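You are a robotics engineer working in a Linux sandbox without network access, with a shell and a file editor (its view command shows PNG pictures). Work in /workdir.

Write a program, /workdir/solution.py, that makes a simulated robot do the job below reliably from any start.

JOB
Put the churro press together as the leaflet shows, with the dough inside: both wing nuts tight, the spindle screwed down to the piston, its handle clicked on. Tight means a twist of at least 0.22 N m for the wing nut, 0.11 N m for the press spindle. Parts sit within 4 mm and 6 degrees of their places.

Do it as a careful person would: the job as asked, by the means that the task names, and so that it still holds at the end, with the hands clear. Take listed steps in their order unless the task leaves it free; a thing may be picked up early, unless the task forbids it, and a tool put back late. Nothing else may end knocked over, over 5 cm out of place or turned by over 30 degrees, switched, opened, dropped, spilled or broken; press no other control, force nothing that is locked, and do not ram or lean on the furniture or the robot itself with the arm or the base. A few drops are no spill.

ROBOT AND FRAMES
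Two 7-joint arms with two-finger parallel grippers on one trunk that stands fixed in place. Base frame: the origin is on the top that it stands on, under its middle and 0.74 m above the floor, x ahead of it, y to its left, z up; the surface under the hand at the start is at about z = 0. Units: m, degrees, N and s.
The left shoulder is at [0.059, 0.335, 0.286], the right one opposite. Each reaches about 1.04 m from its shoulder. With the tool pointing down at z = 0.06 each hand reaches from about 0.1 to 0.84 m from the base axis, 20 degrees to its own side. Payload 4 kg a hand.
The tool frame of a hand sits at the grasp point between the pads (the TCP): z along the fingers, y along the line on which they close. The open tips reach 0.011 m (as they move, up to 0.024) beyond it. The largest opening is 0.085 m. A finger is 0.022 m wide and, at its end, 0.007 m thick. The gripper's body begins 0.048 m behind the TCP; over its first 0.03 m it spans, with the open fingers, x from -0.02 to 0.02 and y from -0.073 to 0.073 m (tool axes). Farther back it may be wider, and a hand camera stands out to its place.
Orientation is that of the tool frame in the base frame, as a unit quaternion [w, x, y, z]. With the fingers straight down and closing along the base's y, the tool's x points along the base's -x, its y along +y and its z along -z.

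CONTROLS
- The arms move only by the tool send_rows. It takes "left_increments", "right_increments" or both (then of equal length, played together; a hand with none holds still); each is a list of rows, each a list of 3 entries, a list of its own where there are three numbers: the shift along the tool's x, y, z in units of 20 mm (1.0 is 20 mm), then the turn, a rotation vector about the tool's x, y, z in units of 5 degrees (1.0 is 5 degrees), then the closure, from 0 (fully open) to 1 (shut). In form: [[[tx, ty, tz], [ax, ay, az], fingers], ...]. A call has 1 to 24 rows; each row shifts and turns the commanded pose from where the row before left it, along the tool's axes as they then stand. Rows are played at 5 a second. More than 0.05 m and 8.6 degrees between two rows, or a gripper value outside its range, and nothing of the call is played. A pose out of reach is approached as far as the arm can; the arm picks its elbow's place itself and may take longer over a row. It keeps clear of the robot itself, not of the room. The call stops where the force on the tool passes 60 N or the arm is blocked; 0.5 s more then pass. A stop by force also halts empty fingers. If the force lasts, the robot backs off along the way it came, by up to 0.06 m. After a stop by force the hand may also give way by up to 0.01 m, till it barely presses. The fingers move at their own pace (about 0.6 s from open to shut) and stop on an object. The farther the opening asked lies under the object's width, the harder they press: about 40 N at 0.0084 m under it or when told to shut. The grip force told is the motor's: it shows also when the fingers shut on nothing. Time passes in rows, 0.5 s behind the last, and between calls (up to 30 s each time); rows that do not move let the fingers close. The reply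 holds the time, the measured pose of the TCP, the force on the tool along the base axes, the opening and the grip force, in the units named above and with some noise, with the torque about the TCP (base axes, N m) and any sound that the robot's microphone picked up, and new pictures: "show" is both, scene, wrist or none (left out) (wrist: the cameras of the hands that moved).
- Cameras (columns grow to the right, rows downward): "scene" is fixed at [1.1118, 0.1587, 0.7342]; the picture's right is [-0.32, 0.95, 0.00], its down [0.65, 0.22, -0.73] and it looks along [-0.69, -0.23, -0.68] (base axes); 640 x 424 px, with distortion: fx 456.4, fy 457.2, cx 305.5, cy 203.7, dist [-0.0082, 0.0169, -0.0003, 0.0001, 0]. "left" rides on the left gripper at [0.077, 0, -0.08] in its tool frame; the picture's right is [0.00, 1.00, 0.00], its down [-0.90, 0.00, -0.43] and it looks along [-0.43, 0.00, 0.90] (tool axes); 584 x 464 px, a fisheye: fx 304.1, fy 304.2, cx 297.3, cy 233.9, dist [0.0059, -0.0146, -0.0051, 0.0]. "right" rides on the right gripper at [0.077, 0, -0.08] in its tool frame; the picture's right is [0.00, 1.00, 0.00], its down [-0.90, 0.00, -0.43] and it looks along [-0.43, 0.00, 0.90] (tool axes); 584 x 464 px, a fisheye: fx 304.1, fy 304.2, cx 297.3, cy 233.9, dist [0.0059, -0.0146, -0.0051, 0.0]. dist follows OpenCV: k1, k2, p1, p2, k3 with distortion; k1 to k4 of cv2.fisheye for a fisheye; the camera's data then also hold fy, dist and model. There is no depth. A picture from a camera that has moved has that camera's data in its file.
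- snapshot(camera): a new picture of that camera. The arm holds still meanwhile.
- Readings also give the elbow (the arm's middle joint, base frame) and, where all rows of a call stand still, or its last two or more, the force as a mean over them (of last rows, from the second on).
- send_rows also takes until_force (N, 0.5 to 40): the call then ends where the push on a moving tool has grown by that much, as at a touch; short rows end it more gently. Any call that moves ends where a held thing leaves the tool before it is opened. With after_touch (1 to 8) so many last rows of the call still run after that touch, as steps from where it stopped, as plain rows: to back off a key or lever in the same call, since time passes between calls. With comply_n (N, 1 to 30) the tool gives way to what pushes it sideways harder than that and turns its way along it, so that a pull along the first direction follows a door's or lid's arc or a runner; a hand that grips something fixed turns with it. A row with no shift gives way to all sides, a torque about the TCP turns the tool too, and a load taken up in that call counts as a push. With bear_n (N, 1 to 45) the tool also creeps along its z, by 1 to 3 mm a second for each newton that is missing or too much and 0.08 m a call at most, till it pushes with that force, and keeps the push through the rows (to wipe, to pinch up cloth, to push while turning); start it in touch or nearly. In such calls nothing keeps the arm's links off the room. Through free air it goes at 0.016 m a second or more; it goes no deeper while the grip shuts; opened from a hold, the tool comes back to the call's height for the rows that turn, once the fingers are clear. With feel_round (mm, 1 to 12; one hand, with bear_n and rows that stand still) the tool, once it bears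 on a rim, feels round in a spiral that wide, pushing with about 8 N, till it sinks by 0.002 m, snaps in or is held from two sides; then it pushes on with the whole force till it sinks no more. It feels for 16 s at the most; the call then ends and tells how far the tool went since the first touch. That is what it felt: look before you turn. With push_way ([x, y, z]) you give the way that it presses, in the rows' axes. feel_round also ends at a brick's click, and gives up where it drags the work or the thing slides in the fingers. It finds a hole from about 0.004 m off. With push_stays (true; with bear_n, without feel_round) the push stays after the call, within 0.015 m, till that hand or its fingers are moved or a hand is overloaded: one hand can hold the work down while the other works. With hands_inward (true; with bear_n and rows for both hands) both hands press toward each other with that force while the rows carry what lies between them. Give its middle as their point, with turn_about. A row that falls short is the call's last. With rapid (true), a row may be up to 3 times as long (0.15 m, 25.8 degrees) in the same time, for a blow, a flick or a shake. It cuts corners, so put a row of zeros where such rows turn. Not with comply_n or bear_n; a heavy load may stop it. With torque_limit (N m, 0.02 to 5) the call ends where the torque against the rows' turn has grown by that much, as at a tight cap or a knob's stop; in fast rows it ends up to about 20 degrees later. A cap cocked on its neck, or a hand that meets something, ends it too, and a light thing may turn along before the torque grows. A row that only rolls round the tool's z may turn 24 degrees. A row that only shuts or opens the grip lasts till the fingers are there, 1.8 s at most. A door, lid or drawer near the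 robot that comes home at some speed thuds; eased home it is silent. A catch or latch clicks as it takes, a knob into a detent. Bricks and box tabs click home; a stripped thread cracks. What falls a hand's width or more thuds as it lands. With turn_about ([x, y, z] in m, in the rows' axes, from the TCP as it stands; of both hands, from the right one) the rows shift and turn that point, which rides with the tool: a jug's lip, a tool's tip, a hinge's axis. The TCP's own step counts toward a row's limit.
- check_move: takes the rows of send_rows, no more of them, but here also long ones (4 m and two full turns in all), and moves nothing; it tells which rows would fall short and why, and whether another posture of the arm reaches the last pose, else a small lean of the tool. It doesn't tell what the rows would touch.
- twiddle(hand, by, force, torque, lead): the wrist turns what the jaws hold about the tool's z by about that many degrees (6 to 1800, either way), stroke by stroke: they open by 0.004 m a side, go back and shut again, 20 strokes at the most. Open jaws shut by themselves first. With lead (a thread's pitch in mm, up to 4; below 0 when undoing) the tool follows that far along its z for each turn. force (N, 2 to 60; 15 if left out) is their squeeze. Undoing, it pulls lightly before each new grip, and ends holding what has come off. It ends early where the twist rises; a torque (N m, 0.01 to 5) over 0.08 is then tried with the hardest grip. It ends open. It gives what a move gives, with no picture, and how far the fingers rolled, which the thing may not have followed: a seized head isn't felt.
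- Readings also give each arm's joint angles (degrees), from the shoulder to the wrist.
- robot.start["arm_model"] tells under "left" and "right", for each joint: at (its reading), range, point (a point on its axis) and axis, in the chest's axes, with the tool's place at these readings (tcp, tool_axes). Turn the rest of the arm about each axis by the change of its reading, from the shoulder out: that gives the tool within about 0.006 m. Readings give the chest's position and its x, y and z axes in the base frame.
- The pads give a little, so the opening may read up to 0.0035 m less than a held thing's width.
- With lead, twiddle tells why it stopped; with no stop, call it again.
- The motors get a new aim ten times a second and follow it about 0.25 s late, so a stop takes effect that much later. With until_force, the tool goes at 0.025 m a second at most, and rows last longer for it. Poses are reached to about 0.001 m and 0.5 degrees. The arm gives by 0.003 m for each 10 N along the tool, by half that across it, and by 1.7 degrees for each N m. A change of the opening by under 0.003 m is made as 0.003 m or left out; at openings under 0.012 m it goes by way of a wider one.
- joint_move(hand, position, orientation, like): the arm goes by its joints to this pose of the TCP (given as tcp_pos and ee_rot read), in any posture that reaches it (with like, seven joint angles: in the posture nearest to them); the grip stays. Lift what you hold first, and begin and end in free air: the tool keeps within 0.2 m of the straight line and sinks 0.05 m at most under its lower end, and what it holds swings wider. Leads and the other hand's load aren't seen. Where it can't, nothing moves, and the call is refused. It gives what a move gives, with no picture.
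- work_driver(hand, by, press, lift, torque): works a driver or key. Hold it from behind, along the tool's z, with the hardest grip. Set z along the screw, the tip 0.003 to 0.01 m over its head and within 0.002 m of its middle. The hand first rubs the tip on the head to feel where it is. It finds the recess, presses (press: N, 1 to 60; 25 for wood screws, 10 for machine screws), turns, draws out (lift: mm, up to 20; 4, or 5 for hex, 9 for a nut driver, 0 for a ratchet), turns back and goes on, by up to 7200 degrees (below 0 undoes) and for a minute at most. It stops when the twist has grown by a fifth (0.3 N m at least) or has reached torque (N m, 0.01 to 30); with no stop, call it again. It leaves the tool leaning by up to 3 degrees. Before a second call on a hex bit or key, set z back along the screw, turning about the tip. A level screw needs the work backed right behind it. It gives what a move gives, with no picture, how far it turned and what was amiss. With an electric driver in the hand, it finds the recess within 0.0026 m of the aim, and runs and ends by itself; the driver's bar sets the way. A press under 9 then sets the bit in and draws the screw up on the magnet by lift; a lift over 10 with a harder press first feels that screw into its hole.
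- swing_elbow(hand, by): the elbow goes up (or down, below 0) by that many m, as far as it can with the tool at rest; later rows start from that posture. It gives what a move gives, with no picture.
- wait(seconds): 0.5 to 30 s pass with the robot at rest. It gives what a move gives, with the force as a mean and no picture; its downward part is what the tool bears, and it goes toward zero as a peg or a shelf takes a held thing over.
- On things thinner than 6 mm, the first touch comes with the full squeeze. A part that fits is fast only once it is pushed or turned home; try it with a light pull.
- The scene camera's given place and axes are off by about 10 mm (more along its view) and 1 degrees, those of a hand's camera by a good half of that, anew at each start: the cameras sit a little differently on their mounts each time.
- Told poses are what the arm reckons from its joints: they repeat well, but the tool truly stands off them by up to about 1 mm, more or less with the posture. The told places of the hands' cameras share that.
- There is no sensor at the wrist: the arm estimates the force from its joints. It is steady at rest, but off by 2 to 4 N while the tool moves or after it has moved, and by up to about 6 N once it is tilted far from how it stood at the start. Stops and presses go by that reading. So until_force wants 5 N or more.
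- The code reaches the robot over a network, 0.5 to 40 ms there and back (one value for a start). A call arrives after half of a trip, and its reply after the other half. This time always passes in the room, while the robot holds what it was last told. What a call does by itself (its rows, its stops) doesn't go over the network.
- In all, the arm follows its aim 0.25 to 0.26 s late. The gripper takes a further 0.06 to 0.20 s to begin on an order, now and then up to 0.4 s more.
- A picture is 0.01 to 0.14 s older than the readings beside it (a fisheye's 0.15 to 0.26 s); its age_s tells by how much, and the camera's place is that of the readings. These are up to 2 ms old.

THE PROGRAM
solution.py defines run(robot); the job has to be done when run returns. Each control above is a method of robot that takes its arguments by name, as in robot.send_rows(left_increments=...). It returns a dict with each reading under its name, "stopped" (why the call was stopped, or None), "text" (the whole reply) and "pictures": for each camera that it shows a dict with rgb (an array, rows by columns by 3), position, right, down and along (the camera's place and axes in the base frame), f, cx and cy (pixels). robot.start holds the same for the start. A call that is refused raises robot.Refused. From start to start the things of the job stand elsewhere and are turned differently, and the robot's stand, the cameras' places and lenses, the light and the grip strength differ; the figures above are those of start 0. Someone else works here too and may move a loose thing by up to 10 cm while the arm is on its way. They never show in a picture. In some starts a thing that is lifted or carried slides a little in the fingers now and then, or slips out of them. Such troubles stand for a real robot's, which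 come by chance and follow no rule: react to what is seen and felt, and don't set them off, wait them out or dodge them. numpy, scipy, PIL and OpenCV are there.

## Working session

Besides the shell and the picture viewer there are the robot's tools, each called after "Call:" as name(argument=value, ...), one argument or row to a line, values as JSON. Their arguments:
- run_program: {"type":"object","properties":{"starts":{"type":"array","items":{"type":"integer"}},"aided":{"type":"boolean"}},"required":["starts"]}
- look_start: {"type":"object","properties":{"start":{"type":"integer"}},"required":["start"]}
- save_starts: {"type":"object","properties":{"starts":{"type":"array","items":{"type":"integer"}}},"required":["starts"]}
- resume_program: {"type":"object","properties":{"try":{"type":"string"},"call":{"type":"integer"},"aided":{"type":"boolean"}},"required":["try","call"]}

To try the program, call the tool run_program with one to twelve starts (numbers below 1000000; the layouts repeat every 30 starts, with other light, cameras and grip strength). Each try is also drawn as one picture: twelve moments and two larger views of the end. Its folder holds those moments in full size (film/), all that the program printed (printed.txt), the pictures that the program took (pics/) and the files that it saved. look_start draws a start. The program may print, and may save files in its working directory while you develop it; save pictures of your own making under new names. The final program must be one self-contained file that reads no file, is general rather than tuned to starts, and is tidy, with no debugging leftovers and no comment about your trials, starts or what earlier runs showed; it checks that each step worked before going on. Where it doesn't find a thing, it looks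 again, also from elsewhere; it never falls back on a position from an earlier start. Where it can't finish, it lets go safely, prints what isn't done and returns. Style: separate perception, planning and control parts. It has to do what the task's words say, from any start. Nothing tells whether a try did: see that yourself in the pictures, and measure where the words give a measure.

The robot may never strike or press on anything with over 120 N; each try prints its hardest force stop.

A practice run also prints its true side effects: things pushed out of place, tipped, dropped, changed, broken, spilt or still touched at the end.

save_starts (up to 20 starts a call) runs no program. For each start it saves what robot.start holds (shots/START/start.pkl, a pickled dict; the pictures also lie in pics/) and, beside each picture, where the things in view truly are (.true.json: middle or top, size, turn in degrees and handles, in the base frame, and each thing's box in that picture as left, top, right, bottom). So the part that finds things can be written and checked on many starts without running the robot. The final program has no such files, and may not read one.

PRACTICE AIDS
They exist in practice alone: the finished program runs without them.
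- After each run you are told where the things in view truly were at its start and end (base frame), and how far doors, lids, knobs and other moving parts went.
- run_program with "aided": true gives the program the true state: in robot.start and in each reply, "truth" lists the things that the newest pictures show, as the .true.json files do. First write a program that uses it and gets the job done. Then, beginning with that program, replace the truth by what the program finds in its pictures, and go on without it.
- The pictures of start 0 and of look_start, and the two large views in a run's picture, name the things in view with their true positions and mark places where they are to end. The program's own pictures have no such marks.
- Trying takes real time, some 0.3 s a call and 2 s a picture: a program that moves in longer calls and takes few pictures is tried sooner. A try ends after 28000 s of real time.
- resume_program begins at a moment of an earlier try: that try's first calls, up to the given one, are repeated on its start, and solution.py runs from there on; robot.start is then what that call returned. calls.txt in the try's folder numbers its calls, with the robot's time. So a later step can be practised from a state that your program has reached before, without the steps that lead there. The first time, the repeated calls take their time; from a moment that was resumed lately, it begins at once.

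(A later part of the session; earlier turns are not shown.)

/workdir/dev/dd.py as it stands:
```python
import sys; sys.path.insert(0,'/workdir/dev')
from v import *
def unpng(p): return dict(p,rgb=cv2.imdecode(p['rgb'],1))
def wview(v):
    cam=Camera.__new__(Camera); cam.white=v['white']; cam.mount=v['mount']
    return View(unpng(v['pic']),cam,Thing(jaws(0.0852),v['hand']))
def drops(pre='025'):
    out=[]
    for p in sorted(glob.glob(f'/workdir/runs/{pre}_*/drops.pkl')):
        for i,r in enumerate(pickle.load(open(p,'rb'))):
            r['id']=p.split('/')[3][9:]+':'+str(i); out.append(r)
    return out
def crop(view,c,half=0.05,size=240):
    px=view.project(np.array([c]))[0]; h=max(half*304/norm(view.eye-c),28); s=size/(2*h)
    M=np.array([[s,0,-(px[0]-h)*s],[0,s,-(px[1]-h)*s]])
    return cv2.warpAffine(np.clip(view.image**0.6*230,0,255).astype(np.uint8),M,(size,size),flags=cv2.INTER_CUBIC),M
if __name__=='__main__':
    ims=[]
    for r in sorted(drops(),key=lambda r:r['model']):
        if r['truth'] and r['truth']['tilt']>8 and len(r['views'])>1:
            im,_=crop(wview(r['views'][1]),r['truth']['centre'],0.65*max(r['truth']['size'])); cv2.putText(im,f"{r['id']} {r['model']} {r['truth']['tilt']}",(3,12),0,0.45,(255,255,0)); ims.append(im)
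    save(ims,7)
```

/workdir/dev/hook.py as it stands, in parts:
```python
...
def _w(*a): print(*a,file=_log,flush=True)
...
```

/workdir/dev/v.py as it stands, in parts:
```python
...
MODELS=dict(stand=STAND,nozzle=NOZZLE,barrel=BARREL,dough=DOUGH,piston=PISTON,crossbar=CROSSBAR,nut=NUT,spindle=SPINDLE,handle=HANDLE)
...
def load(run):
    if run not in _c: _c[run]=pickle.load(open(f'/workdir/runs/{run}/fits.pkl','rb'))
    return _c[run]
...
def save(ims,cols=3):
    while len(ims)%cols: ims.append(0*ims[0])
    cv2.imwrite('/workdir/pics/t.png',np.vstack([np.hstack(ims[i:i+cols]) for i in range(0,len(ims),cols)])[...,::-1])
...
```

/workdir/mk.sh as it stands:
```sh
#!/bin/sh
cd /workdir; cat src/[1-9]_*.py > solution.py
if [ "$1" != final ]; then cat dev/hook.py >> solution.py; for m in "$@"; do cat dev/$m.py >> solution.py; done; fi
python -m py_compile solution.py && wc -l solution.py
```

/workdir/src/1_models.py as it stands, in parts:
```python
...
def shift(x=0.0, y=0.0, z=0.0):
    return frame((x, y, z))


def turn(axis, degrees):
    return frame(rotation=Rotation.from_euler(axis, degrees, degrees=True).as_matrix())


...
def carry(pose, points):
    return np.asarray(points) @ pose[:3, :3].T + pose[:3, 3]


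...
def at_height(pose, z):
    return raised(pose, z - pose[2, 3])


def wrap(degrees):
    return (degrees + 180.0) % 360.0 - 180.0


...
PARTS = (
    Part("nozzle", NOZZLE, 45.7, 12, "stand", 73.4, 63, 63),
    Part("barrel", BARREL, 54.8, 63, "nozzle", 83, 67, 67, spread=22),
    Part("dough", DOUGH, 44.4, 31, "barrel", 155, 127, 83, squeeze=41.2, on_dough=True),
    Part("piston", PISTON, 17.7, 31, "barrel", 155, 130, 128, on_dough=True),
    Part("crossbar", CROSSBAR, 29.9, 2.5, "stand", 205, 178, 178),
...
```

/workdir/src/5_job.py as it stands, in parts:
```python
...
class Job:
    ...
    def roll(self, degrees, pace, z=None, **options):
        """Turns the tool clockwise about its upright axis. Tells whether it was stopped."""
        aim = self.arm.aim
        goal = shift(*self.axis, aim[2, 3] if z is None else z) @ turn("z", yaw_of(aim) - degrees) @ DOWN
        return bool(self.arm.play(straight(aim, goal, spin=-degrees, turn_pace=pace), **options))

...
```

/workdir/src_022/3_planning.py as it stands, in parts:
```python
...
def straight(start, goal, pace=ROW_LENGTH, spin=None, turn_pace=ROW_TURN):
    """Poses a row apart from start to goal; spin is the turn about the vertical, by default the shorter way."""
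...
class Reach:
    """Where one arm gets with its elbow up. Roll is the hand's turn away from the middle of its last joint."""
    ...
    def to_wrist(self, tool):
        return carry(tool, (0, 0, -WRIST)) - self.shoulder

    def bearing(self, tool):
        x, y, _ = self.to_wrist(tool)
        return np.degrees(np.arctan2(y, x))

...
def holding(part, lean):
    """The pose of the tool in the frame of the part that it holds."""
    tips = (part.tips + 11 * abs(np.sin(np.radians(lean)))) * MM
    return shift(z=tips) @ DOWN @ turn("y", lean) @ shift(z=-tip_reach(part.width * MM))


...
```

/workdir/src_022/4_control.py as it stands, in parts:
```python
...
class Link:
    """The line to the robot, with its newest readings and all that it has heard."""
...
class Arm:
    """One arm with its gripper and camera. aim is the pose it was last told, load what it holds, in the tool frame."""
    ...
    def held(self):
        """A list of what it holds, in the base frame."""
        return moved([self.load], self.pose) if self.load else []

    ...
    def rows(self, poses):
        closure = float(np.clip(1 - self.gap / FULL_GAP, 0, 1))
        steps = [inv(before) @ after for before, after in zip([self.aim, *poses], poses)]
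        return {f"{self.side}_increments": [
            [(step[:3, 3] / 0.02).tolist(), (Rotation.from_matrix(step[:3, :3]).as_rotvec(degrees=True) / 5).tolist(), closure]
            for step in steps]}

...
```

View /workdir/runs/028_start48/film.png

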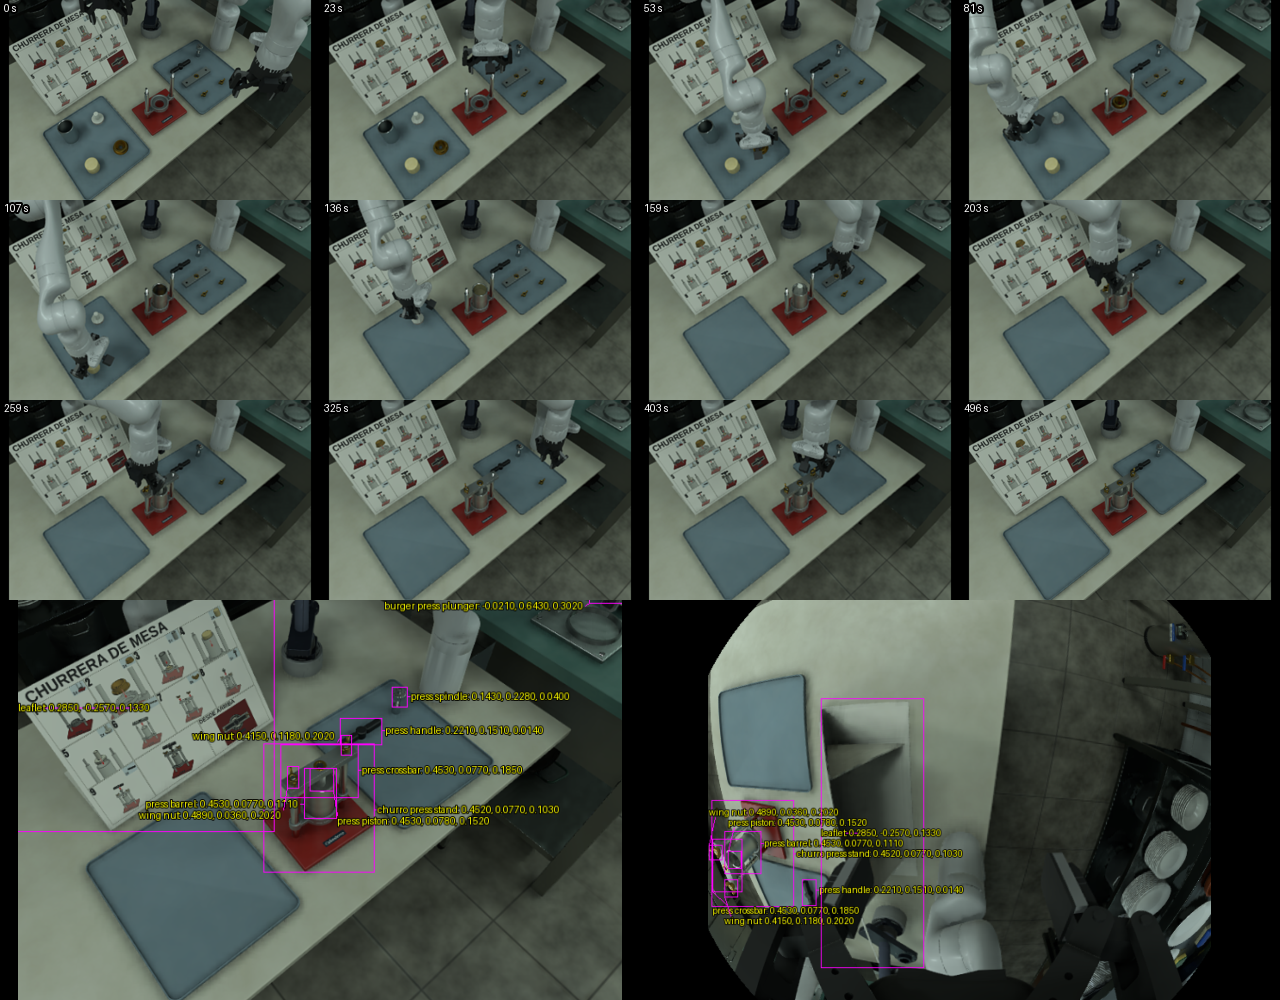

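```bash
cd /workdir && cat dev/t7.py dev/P.py; cat dev/x4.py | head -60; sed -n 283,292p runs/028_start48/calls.txt | cut -c1-200; ls runs/028_start48/ runs/028_start48/film
```

```text
from P import *; import data
# plans for all layouts from the truth
for s in range(30):
    d,T=data.start(s); b=Bench(); t0=time.time()
    th=lambda t:Thing(MODELS[t['name']],shift(*t['centre'][:2],t['foot_top_z'][0])@turn('z',t['yaw']))
    b.stand=th([t for t in T if t['name']=='stand'][0]); b.loose=[th(t) for t in T if t['name'] in MODELS and t['name']!='stand']
    R={h:Reach(np.array(d['arm_model'][h]['point'][1])+d['chest position']) for h in SIDES}; o=f'{s:2d}'; last='right'
    for p in PARTS:
        c=[x for t in b.loose if t.model is p.model for x in plans(p,t,b,R)]
        if not c: o+=f' {p.name[:3]}:NONE' if any(t.model is p.model for t in b.loose) else ' -'; b.fitted[p]=shift(p.x*MM,0,p.seat*MM); continue
        x=min(c,key=lambda x:x.cost+2*(x.side!=last)); last=x.side; b.loose.remove(x.thing); b.fitted[p]=shift(p.x*MM,0,p.seat*MM)
        o+=f' {p.name[:3]}:{x.side[0].upper()}{x.lean:<3d}{x.cost:4.1f}'
        if p.pitch or p.model is HANDLE:
            pl=(b.seat(p,p.release+(17 if p.model is HANDLE else 0))@holding(p,0))[:3,3]; o+='(%s)'%','.join('%.0f'%(1e3*norm(R[h].to_wrist(R[h].pointing_down(pl)))) for h in SIDES)
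    print(o,round(time.time()-t0,1))
"""loads the sources for offline use, with drawing helpers"""
import pickle,glob,sys,time,types
src=''.join(open(f).read() for f in sorted(glob.glob('/workdir/src/[1-5]_*.py')))
exec(compile(src,'sol','exec'),globals())
def q2R(q): return Rotation.from_quat([q[1],q[2],q[3],q[0]]).as_matrix()
def hand_of(l,h): return Thing(jaws(l[h+'_finger_gap']),frame(l[h+'_tcp_pos'],q2R(l[h+'_ee_rot'])))
MODELS=dict(stand=STAND,nozzle=NOZZLE,barrel=BARREL,dough=DOUGH,piston=PISTON,crossbar=CROSSBAR,nut=NUT,spindle=SPINDLE,handle=HANDLE)
def overlay(view,thing,others=(),size=400,text='',pad=12,span=2):
    t=trace(thing,view,others,span); uv=view.project(carry(thing.pose,t.points)) if len(t.points) else view.project(thing.place[None])
    c=(uv.min(0)+uv.max(0))/2; half=max(uv.max(0)-uv.min(0))/2+pad; s=size/2/half
    A=np.array([[-s,0,size/2+s*c[0]],[0,-s,size/2+s*c[1]]])
    im=cv2.warpAffine(view.image,A,(size,size),flags=cv2.INTER_CUBIC); im=(215*np.clip(im,0,1.25)**.75).astype('u1')
    if len(t.points):
        ok=(abs(t.misses(thing.pose))<1.1)&(t.weights>.15)
        for p,o in zip(uv@A[:,:2].T+A[:,2],ok): cv2.circle(im,(int(p[0]*16),int(p[1]*16)),20,(0,255,0) if o else (255,0,255),-1,cv2.LINE_AA,4)
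    cv2.putText(im,text,(3,14),0,.45,(255,255,0),1,cv2.LINE_AA); return im
def sheet(ims,cols=4,out='/workdir/pics/t.png'):
    ims=list(ims)
    while len(ims)%cols: ims.append(ims[0]*0)
    cv2.imwrite(out,np.vstack([np.hstack(ims[i:i+cols]) for i in range(0,len(ims),cols)])[...,::-1])


for _p in PARTS: object.__setattr__(_p,'guide','stand')
def _run0(robot):
    job=Job(robot); job.get_ready(); job.use('left'); job.use('right'); out=[]
    def png(p): return dict(p,rgb=cv2.imencode('.png',p['rgb'])[1])
    def T(p,z,x):
        z=np.array(z,float)/norm(z); x=np.array(x,float); x-=z*(x@z); x/=norm(x); return frame(p,np.stack([x,np.cross(z,x),z],1))
    todo=[PARTS[i] for i in ((8,5,0),(7,4,3))[int(robot.start['pictures']['scene']['rgb'].sum())%2 if 0 else 0]]+[PARTS[i] for i in (7,4,3)]
    for part in todo:
        try: job.take(part)
        except Setback: job.recover(part); job.take(part)
        A=job.arm; B=job.arms['left' if A.side=='right' else 'right']; s=1 if A.side=='left' else -1; c=np.array([0.45,0,0.45])
        job.travel(job.parking_pose(A)); job.see_load(A.look())
        for za,xa,zb,xb,d in (((0,-s,0),(0,0,1),(0,s,0),(1,0,0),0.09),((0,-s,-1),(0,-s,1),(0,s,-1),(0,-s,-1),0.085),((0,-s,-1),(1,0,0),(0,s,-1),(0,-s,-1),0.085)):
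            A.go_by_joints(T(c,za,xa)@shift(z=-0.03),(0,20,0,100,-70,80,0)); B.go_by_joints(T(c,zb,xb)@shift(z=-d),(0,20,0,100,-70,80,0))
            v=B.look(); out.append(dict(model=_NM[part.model],pose=A.held[0].pose,other=(A.pose,A.reading('finger_gap')),pic=png(v.picture),hand=v.hand.pose,mount=v.camera.mount,white=v.camera.white,J=(A.reading('joint angles'),B.reading('joint angles'))))
            _w('RES',part.name,A.reading('joint angles'),B.reading('joint angles'))
            B.go_by_joints(job.parking_pose(B),PARK_POSTURE)
        A.go_by_joints(job.parking_pose(A),PARK_POSTURE); job.put_back(part); A.let_go(open_gap(part)); A.rise(0.06)
        pickle.dump(out,open('held.pkl','wb'))
283 464.7 s send_rows
284 465.4 s send_rows
285 466.1 s send_rows
286 467.2 s send_rows
287 468.0 s joint_move
288 468.0 s snapshot
289 471.5 s send_rows
290 472.2 s send_rows
291 473.5 s send_rows
292 474.3 s joint_move
runs/028_start48/:
calls.txt
film
film.png
fits.pkl
log.txt
pics
printed.txt
solution.py

runs/028_start48/film:
00_0s.png
01_23s.png
02_53s.png
03_81s.png
04_107s.png
05_136s.png
06_159s.png
07_203s.png
08_259s.png
09_325s.png
10_403s.png
11_496s.png
```

```bash
cd /workdir && cat > dev/x5.py <<'EOF'


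def _run0(robot):
    link=Link(robot); st=robot.start
    def arm(side):
        a=Arm.__new__(Arm); a.link=link; a.side=side; a.reach=Reach(np.array([0.059,0.335*(1 if side=='left' else -1),0.286])); a.aim=a.pose; a.gap=0.054; a.load=None; return a
    R,L=arm('right'),arm('left'); part=PARTS[7]
    _w(st['left_joint angles'],st['left_elbow'],st['left_tcp_pos'],st['right_tcp_pos'])
    def chk(a,tool):
        hi=at_height(tool,0.37)
        poses=straight(a.aim,at_height(a.aim,0.37),0.5)+straight(at_height(a.aim,0.37),hi,0.1,spin=a.reach.roll(hi)-a.reach.roll(a.aim)+wrap(a.reach.bearing(hi)-a.reach.bearing(a.aim)),turn_pace=30)+straight(hi,tool,0.08)
        r=robot.check_move(**a.rows(poses)); return len(poses),r
    for a in (R,L):
      for lean in (0,16,-16,30):
        for yaw in range(0,360,45):
            tool=shift(0.143,0.228,0.004)@turn('z',yaw)@holding(part,lean)
            if abs(a.reach.roll(tool))>150: continue
            n,r=chk(a,tool); _w(a.side,lean,yaw,'str %.0f roll %.0f'%(1e3*norm(a.reach.to_wrist(tool)),a.reach.roll(tool)),n,r['text'][:330].replace('\n',' '))
    _w(r.keys())
EOF
./mk.sh x5
```

```text
1520 solution.py
```

Call:
resume_program(
  try="028_start48",
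  call=287,
)

```text
start 48: the program ran to its end; ended at 468 s after 51 calls; force stops 0; side effects: none; picture: runs/029_start48/film.png
truly, at the start (base frame, m): churro press stand middle [0.452, 0.077, 0.103], turned 132.0 degrees; star nozzle middle [0.615, -0.05, 0.014], turned 135.0 degrees; press barrel middle [0.59, -0.237, 0.048], turned 135.0 degrees; churro dough plug middle [0.696, -0.131, 0.027], turned 135.0 degrees; press piston middle [0.509, -0.156, 0.028], turned 135.0 degrees; press crossbar middle [0.273, 0.22, 0.011], turned 133.0 degrees; wing nut middle [0.359, 0.252, 0.014], turned 133.0 degrees; wing nut middle [0.291, 0.325, 0.014], turned 133.0 degrees; press spindle middle [0.143, 0.228, 0.04], turned 133.0 degrees; press handle middle [0.221, 0.151, 0.014], turned 133.0 degrees; leaflet middle [0.285, -0.257, 0.133], turned 138.0 degrees; churro press tray middle [0.249, 0.231, 0.013], turned 133.0 degrees; churro press tray middle [0.605, -0.145, 0.006], turned 135.0 degrees
truly, at the end (base frame, m): churro press stand middle [0.452, 0.077, 0.103], turned 132.0 degrees; star nozzle middle [0.453, 0.077, 0.073], turned -153.0 degrees; press barrel middle [0.453, 0.077, 0.111], turned 161.0 degrees; churro dough plug middle [0.451, 0.078, 0.106], turned 141.0 degrees; press piston middle [0.453, 0.078, 0.152], turned 146.0 degrees; press crossbar middle [0.453, 0.077, 0.185], turned 132.0 degrees; wing nut middle [0.489, 0.036, 0.202], turned 18.0 degrees; wing nut middle [0.415, 0.118, 0.202], turned -14.0 degrees; press spindle middle [0.143, 0.228, 0.04], turned 133.0 degrees; press handle middle [0.221, 0.151, 0.014], turned 133.0 degrees; churro press tray middle [0.249, 0.231, 0.013], turned 133.0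 degrees; burger press plunger middle [-0.021, 0.643, 0.302], slid to -0.0 (shut 0.0, open 0.085); churro press tray middle [0.605, -0.145, 0.006], turned 135.0 degrees; leaflet middle [0.285, -0.257, 0.133], turned 138.0 degrees
truly, parts that move: burger press plunger slides from 0 (shut) to 85 (open) mm: -0 at the start, -0 to -0 on the way, -0 at the end
```

```bash
cd /workdir && cut -c1-330 runs/029_start48/log.txt | sed 's/Nothing was moved[^.]*\.//' | head -70
```

```text
[-38.9, -5.1, 1.9, 90.6, 0.0, 94.5, 0.2] [0.028, 0.311, 0.7051] [0.2702, 0.5097, 0.4201] [0.4154, 0.1182, 0.256]
right 0 0 str 577 roll 98 13 right hand would fall short: row 12, 13 (row 12: the arm would meet the other arm; short by 0.036 m and 0.0 degrees; another posture of the arm reaches the last pose)
right 0 45 str 577 roll 143 14 right hand would fall short: row 12, 13, 14 (row 12: the arm would meet the other arm; short by 0.028 m and 0.0 degrees; another posture of the arm reaches the last pose)
right 0 135 str 577 roll -127 8 every row is in reach
right 0 180 str 577 roll -82 8 every row is in reach
right 0 225 str 577 roll -37 8 right hand would fall short: row 6, 7, 8 (row 6: the arm would meet the other arm; short by 0.028 m and 0.0 degrees; another posture of the arm reaches the last pose)
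right 0 270 str 577 roll 8 10 right hand would fall short: row 9, 10 (row 9: the arm would meet the other arm; short by 0.048 m and 0.0 degrees; no clear posture reaches the last pose from here; it does with the tool turned by [0.0, 15.0, 0.0] degrees about the base axes)
right 0 315 str 577 roll 53 11 right hand would fall short: row 7, 9, 10, 11 (row 7: the arm would meet the other arm; short by 0.007 m and 4.0 degrees; no clear posture reaches the last pose from here; it does with the tool turned by [11.0, 11.0, 0.0] degrees about the base axes)
right 16 0 str 596 roll 107 13 every row is in reach
right 16 45 str 651 roll 148 15 right hand would fall short: row 11, 12, 13, 14, 15 (row 11: joint 6 at its end (1 is at the shoulder); short by 0.022 m and 20.0 degrees; another posture of the arm reaches the last pose)
right 16 135 str 634 roll -133 8 right hand would fall short: row 4, 5, 6, 7, 8 (row 4: the arm would meet the other arm; short by 0.064 m and 4.0 degrees; no clear posture reaches the last pose from here; it does with the tool turned by [0.0, 15.0, -3.0] degrees about the base axes)
right 16 180 str 570 roll -91 8 right hand would fall short: row 4, 6, 7, 8 (row 4: the arm would meet the other arm; short by 0.034 m and 5.0 degrees; another posture of the arm reaches the last pose)
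right 16 225 str 506 roll -43 9 every row is in reach
right 16 270 str 486 roll 10 10 every row is in reach
right 16 315 str 527 roll 62 12 every row is in reach
right -16 0 str 570 roll 89 13 right hand would fall short: row 8, 9, 10, 11, 12, 13 (row 8: the arm would meet the other arm; short by 0.025 m and 18.0 degrees; another posture of the arm reaches the last pose)
right -16 45 str 506 roll 137 15 every row is in reach
right -16 135 str 527 roll -118 8 every row is in reach
right -16 180 str 596 roll -73 8 every row is in reach
right -16 225 str 651 roll -32 9 right hand would fall short: row 5, 6, 7, 8, 9 (row 5: joint 6 at its end (1 is at the shoulder); short by 0.058 m and 18.0 degrees; another posture of the arm reaches the last pose)
right -16 270 str 666 roll 7 10 right hand would fall short: row 5, 6, 7, 8, 9, 10 (row 5: joint 6 at its end (1 is at the shoulder); short by 0.041 m and 18.0 degrees; no clear posture reaches the last pose from here; it does with the tool turned by [0.0, 14.0, -4.0] degrees about the base axes)
right -16 315 str 634 roll 47 12 right hand would fall short: row 6, 7, 8, 9, 10, 11, 12 (row 6: joint 6 at its end (1 is at the shoulder); short by 0.029 m and 18.0 degrees; no clear posture reaches the last pose from here; it does with the tool turned by [21.0, 21.0, 0.0] degrees about the base axes)
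right 30 0 str 619 roll 114 14 every row is in reach
right 30 135 str 684 roll -138 9 right hand would fall short: row 4, 5, 6, 7, 8, 9 (row 4: the arm would meet the other arm; short by 0.026 m and 3.0 degrees; no clear posture reaches the last pose from here; it does with the tool turned by [18.0, -18.0, 15.0] degrees about the base axes)
right 30 180 str 572 roll -98 9 right hand would fall short: row 5, 6, 7, 8, 9 (row 5: the arm would meet the other arm; short by 0.061 m and 11.0 degrees; no clear posture reaches the last pose from here; it does with the tool turned by [13.0, 0.0, 8.0] degrees about the base axes)
right 30 225 str 450 roll -49 9 every row is in reach
right 30 270 str 409 roll 12 11 every row is in reach
right 30 315 str 492 roll 69 12 every row is in reach
left 0 0 str 167 roll -128 13 left hand would fall short: row 12, 13 (row 12: joint 4 at its end (1 is at the shoulder); short by 0.031 m and 0.0 degrees; no clear posture reaches the last pose from here; it does with the tool turned by [0.0, 30.0, 0.0] degrees about the base axes)
left 0 45 str 167 roll -83 11 left hand would fall short: row 10, 11 (row 10: joint 4 at its end (1 is at the shoulder); short by 0.031 m and 0.0 degrees; no clear posture reaches the last pose from here; it does with the tool turned by [0.0, 30.0, 0.0] degrees about the base axes)
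left 0 90 str 167 roll -38 10 left hand would fall short: row 9, 10 (row 9: joint 4 at its end (1 is at the shoulder); short by 0.028 m and 0.0 degrees; no clear posture reaches the last pose from here; it does with the tool turned by [0.0, 30.0, 0.0] degrees about the base axes)
left 0 135 str 167 roll 7 9 left hand would fall short: row 8, 9 (row 8: joint 4 at its end (1 is at the shoulder); short by 0.026 m and 0.0 degrees; no clear posture reaches the last pose from here; it does with the tool turned by [0.0, 30.0, 0.0] degrees about the base axes)
left 0 180 str 167 roll 52 9 left hand would fall short: row 8, 9 (row 8: joint 4 at its end (1 is at the shoulder); short by 0.026 m and 0.0 degrees; no clear posture reaches the last pose from here; it does with the tool turned by [30.0, 0.0, 0.0] degrees about the base axes)
left 0 225 str 167 roll 97 9 left hand would fall short: row 8, 9 (row 8: joint 4 at its end (1 is at the shoulder); short by 0.031 m and 0.0 degrees; no clear posture reaches the last pose from here; it does with the tool turned by [21.0, 21.0, 0.0] degrees about the base axes)
left 0 270 str 167 roll 142 9 left hand would fall short: row 8, 9 (row 8: the arm would meet the robot's body; short by 0.048 m and 0.0 degrees; no clear posture reaches the last pose from here; it does with the tool turned by [0.0, 30.0, 0.0] degrees about the base axes)
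left 16 0 str 223 roll -149 13 left hand would fall short: row 13 (row 13: joint 4 at its end (1 is at the shoulder); short by 0.045 m and 0.0 degrees; no clear posture reaches the last pose from here; it does with the tool turned by [-10.0, 11.0, 3.0] degrees about the base axes)
left 16 45 str 177 roll -119 12 left hand would fall short: row 11, 12 (row 11: joint 4 at its end (1 is at the shoulder); short by 0.031 m and 0.0 degrees; no clear posture reaches the last pose from here; it does with the tool turned by [0.0, 15.0, -3.0] degrees about the base axes)
left 16 90 str 121 roll -80 10 left hand would fall short: row 9, 10 (row 9: joint 4 at its end (1 is at the shoulder); short by 0.063 m and 0.0 degrees; no clear posture reaches the last pose from here; it does with the tool turned by [0.0, 29.0, -8.0] degrees about the base axes)
left 16 135 str 98 roll 21 9 left hand would fall short: row 7, 8, 9 (row 7: joint 4 at its end (1 is at the shoulder); short by 0.012 m and 0.0 degrees; no clear posture reaches the last pose from here)
left 16 180 str 138 roll 94 9 left hand would fall short: row 8, 9 (row 8: joint 4 at its end (1 is at the shoulder); short by 0.058 m and 0.0 degrees; no clear posture reaches the last pose from here; it does with the tool turned by [29.0, 0.0, 8.0] degrees about the base axes)
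left 16 225 str 193 roll 129 9 left hand would fall short: row 8, 9 (row 8: joint 4 at its end (1 is at the shoulder); short by 0.006 m and 0.0 degrees; no clear posture reaches the last pose from here; it does with the tool turned by [10.0, 10.0, 4.0] degrees about the base axes)
left -16 0 str 138 roll -86 13 left hand would fall short: row 12, 13 (row 12: the arm would meet the robot's body; short by 0.072 m and 0.0 degrees; no clear posture reaches the last pose from here; it does with the tool turned by [20.0, 21.0, 6.0] degrees about the base axes)
left -16 45 str 193 roll -51 12 left hand would fall short: row 11, 12 (row 11: joint 4 at its end (1 is at the shoulder); short by 0.006 m and 0.0 degrees; no clear posture reaches the last pose from here; it does with the tool turned by [10.0, 10.0, 4.0] degrees about the base axes)
left -16 90 str 233 roll -23 10 left hand would fall short: row 10 (row 10: joint 4 at its end (1 is at the shoulder); short by 0.02 m and 0.0 degrees; no clear posture reaches the last pose from here; it does with the tool turned by [0.0, 14.0, 4.0] degrees about the base axes)
left -16 135 str 243 roll 4 9 every row is in reach
left -16 180 str 223 roll 31 9 left hand would fall short: row 9 (row 9: joint 4 at its end (1 is at the shoulder); short by 0.035 m and 0.0 degrees; no clear posture reaches the last pose from here; it does with the tool turned by [14.0, 0.0, -4.0] degrees about the base axes)
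left -16 225 str 177 roll 61 9 left hand would fall short: row 8, 9 (row 8: joint 4 at its end (1 is at the shoulder); short by 0.031 m and 0.0 degrees; no clear posture reaches the last pose from here; it does with the tool turned by [10.0, 10.0, -4.0] degrees about the base axes)
left -16 270 str 121 roll 100 9 left hand would fall short: row 7, 8, 9 (row 7: the arm would meet the robot's body; short by 0.018 m and 0.0 degrees; no clear posture reaches the last pose from here; it does with the tool turned by [0.0, 29.0, -8.0] degrees about the base axes)
left 30 45 str 210 roll -138 12 left hand would fall short: row 11, 12 (row 11: joint 4 at its end (1 is at the shoulder); short by 0.008 m and 0.0 degrees; no clear posture reaches the last pose from here; it does with the tool turned by [-11.0, 11.0, 0.0] degrees about the base axes)
left 30 90 str 118 roll -125 11 left hand would fall short: row 9, 10, 11 (row 9: the arm would meet the robot's body; short by 0.049 m and 0.0 degrees; no clear posture reaches the last pose from here; it does with the tool turned by [0.0, 26.0, -15.0] degrees about the base axes)
left 30 180 str 147 roll 128 9 left hand would fall short: row 7, 8, 9 (row 7: the arm would meet the robot's body; short by 0.062 m and 0.0 degrees; no clear posture reaches the last pose from here; it does with the tool turned by [26.0, 0.0, 15.0] degrees about the base axes)
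left 30 225 str 234 roll 144 9 left hand would fall short: row 9 (row 9: joint 4 at its end (1 is at the shoulder); short by 0.013 m and 0.0 degrees; no clear posture reaches the last pose from here; it does with the tool turned by [9.0, 9.0, 8.0] degrees about the base axes)
dict_keys(['stopped', 'text', 'left hand would fall short', 'pictures'])
real 31
```

```bash
cd /workdir && cat dev/v.py | head -40; cat dev/x2.py; python dev/dd.py
```

```text
"""usage: v.py run n[:model] ...   shows pictures n of a run with the last (or best) fit drawn"""
import sys,pickle; sys.path.insert(0,'/workdir/dev')
from P import *
MODELS=dict(stand=STAND,nozzle=NOZZLE,barrel=BARREL,dough=DOUGH,piston=PISTON,crossbar=CROSSBAR,nut=NUT,spindle=SPINDLE,handle=HANDLE)
_c={}
def load(run):
    if run not in _c: _c[run]=pickle.load(open(f'/workdir/runs/{run}/fits.pkl','rb'))
    return _c[run]
def mkview(run,f):
    d=load(run); p=dict(d['pics'][f['n']]); p['rgb']=cv2.imdecode(p['rgb'],1)
    cam=Camera.__new__(Camera); cam.white=f['white']; cam.mount=f['mount']
    return View(p,cam,Thing(jaws(f['gap']),f['hand']) if f['hand'] is not None else None)
def others(f): return [Thing(MODELS[m],p) for m,p in f['others'] if m in MODELS]
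def draw(view,things,oth=(),scale=3,pad=40,size=480,plain=False):
    pts=np.vstack([view.project(carry(t.pose,surface(t.model))) for t in things]); c=(pts.min(0)+pts.max(0))/2; h=max((pts.max(0)-pts.min(0)).max()/2+pad/2,50)
    s=size/(2*h); M=np.array([[s,0,-(c[0]-h)*s],[0,s,-(c[1]-h)*s]])
    im=np.clip(view.image**0.6*230,0,255).astype(np.uint8); im=cv2.warpAffine(im,M,(size,size),flags=cv2.INTER_CUBIC)
    if not plain:
      for t in things:
        tr=trace(t,view,oth)
        if len(tr.points)==0: continue
        px=view.project(carry(t.pose,tr.points)); ok=(np.abs(tr.misses(t.pose))<1.1)*(tr.weights>0.2)
        for p,o in zip(px,ok): cv2.circle(im,tuple(np.rint(M[:,:2]@p+M[:,2]).astype(int).tolist()),1,(0,255,0) if o else (255,0,0),-1)
    return im
def save(ims,cols=3):
    while len(ims)%cols: ims.append(0*ims[0])
    cv2.imwrite('/workdir/pics/t.png',np.vstack([np.hstack(ims[i:i+cols]) for i in range(0,len(ims),cols)])[...,::-1])
if __name__=='__main__':
    ims=[]
    for a in sys.argv[1:]:
        if 'start' in a: run=a; continue
        n,m=(a.split(':')+[None])[:2]
        fs=[f for f in load(run)['fits'] if f['n']==int(n) and (m is None or f['model']==m)]; f=max(fs,key=lambda f:f['worth'])
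        im=draw(mkview(run,f),[Thing(MODELS[f['model']],f['pose'])],others(f)); cv2.putText(im,f"{run[4:]} {n} {f['model']} {f['worth']:.2f}",(4,14),0,0.5,(255,255,0)); ims.append(im)
    save(ims)


for _p in PARTS: object.__setattr__(_p,'guide','stand')
def _run0(robot):
    job=Job(robot); job.get_ready(); rng=np.random.default_rng(int(robot.start['pictures']['scene']['rgb'].sum())); out=[]
    def png(p): return dict(p,rgb=cv2.imencode('.png',p['rgb'])[1])
    def scene():
        r=job.link.call('snapshot',camera='scene'); return png(r['pictures']['scene']),r['truth']
    first=scene()[0]
    for part in PARTS:
        try:
            plan=job.take(part); before=scene()[0]; origin=job.taken_from[:3,3]
            n=len(job.arm.reach.route(job.arm.aim,job.tool_for(part,passing_height(part,job.bench)+10,plan.way_round),[job.arm.load],surfaces(job.bench.things())))
            _S['drop']=int(rng.integers(1,n+2+(8 if part.entry<100 else 2))); row=_S['drop']
            job.put_in(part,plan.way_round)
            job.arm.let_go(FULL_GAP); print(part.name,'NOT DROPPED')
        except Slipped: pass
        except (Setback,Stuck) as e:
            print(part.name,'skip',e); _S['drop']=None; job.recover(part); continue
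        at=job.arm.pose[:3,3]; job.arm.load=None; job.arm.rise(0.05); job.park(); after,truth=scene()
        tr=[t for t in truth if _N.get(t['name']) is part.model]
        known=[t.place[:2] for t in job.bench.loose if t.model is part.model]+[o['truth']['centre'][:2] for o in out if o['truth'] and o['model']==_NM[part.model]]
        t=max(tr,key=lambda t:min([norm(np.subtract(k,t['centre'][:2])) for k in known] or [1]),default=None)
        rec=dict(model=_NM[part.model],first=first,before=before,after=after,truth=t,at=at,origin=origin,views=[],all=truth)
        if t and t['centre'][2]>-0.05:
            try:
                job.use(job.easiest_side((*t['centre'][:2],0.2))); c=np.array(t['centre'][:2])+rng.normal(0,0.01,2)
                for z,roll in((0.27,0),(0.17,60),(0.17,-60)):
                    if norm(c-job.bench.stand.place[:2])<0.19: z=0.25
                    v=job.look_down(c,z,roll); rec['views'].append(dict(pic=png(v.picture),hand=v.hand.pose,mount=v.camera.mount,white=v.camera.white))
                tr=[u for u in _S['truth'] if u['name']==t['name']]
                if tr: rec['truth']=t=min(tr,key=lambda u:norm(np.subtract(u['centre'],t['centre'])))
            except (Setback,Stuck) as e: print('  look',e)
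        rec['bench']=[(_NM[x.model],x.pose) for x in job.bench.things()]; rec['trays']=job.bench.trays; out.append(rec)
        _w('RES',part.name,f'row {row}/{n}',(at*1e3).round(),t and (t['centre'],t['tilt'],'to stand %.2f'%norm(t['centre'][:2]-job.bench.stand.place[:2])))
        pickle.dump(out,open('drops.pkl','wb'))
```

View /workdir/pics/t.png

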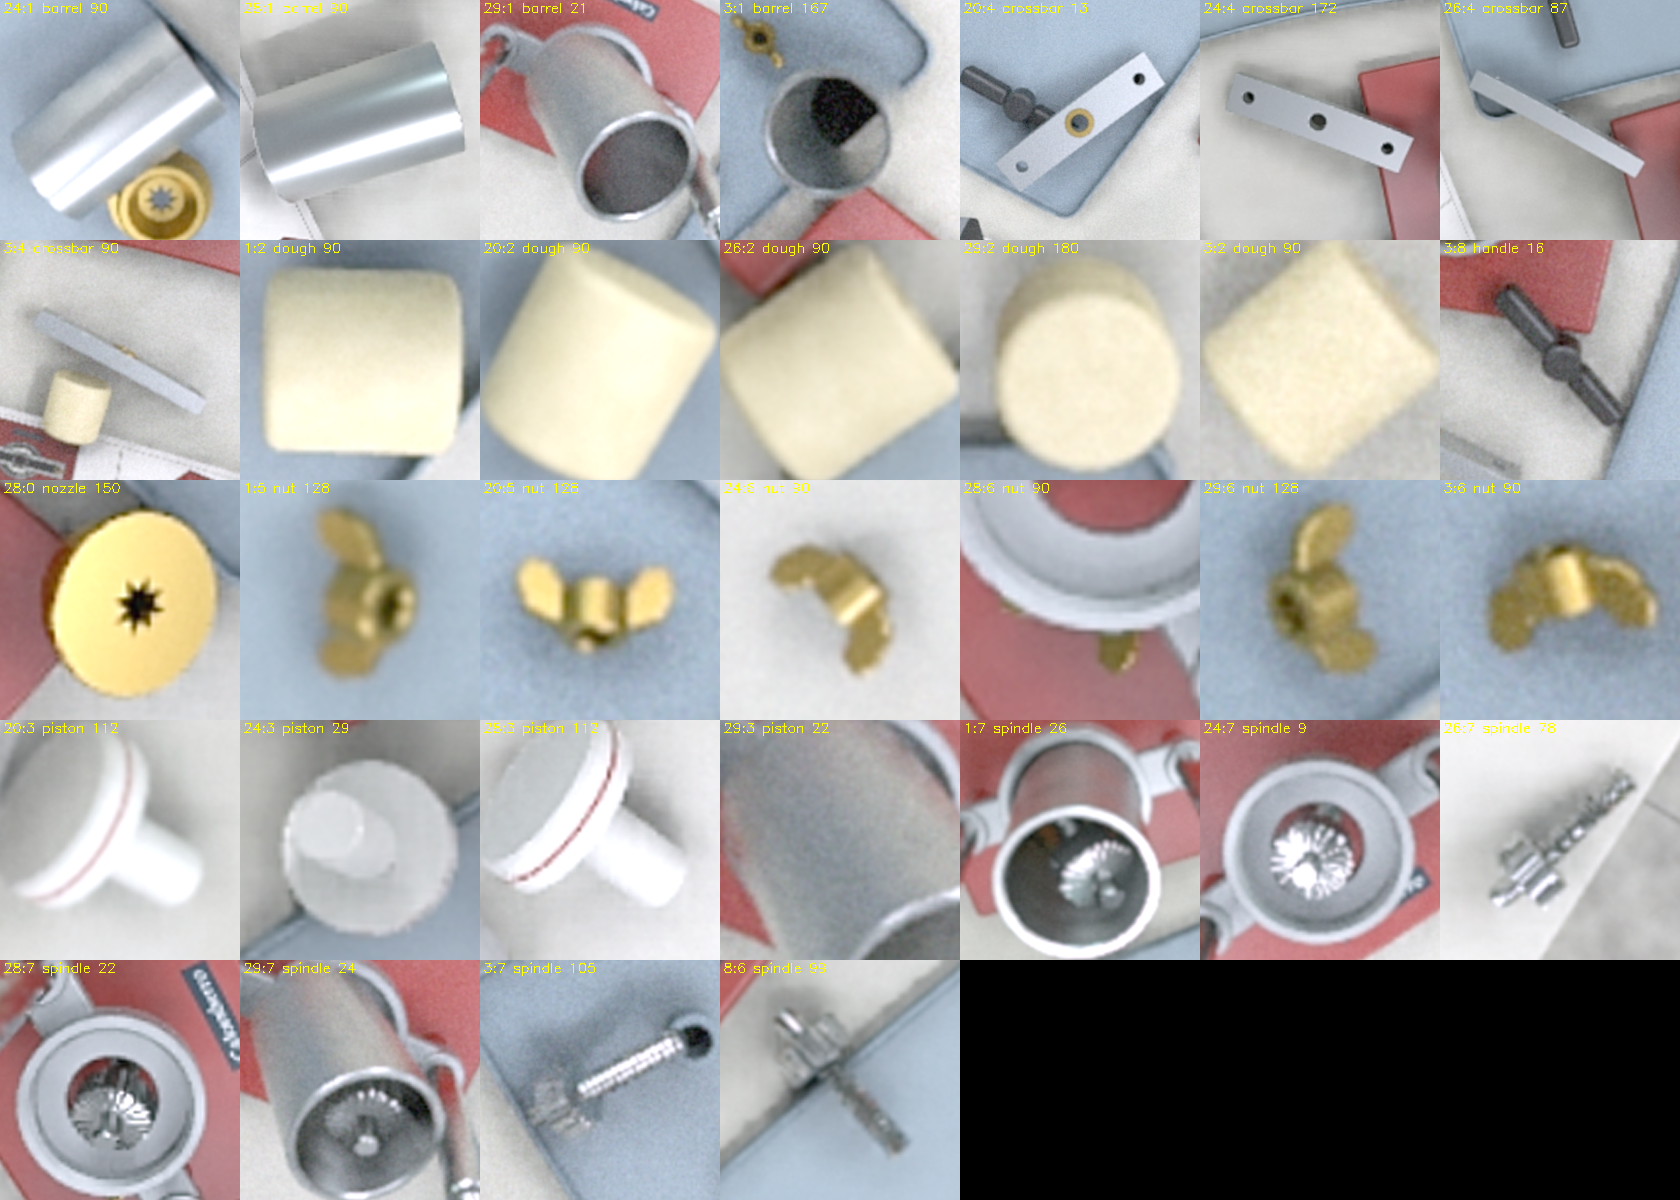

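```bash
cd /workdir && cat > dev/h1.py <<'EOF'
from dd import *
ims=[]
for r in pickle.load(open('/workdir/runs/027_start3/held.pkl','rb')):
    v=wview(r); m=MODELS[r['model']]; c=carry(r['pose'],(0,0,m.height/2))
    im,_=crop(v,c,0.07 if r['model']=='handle' else 0.035,480); ims.append(im)
save(ims,3)
EOF
python dev/h1.py
```

```text
(no output)
```

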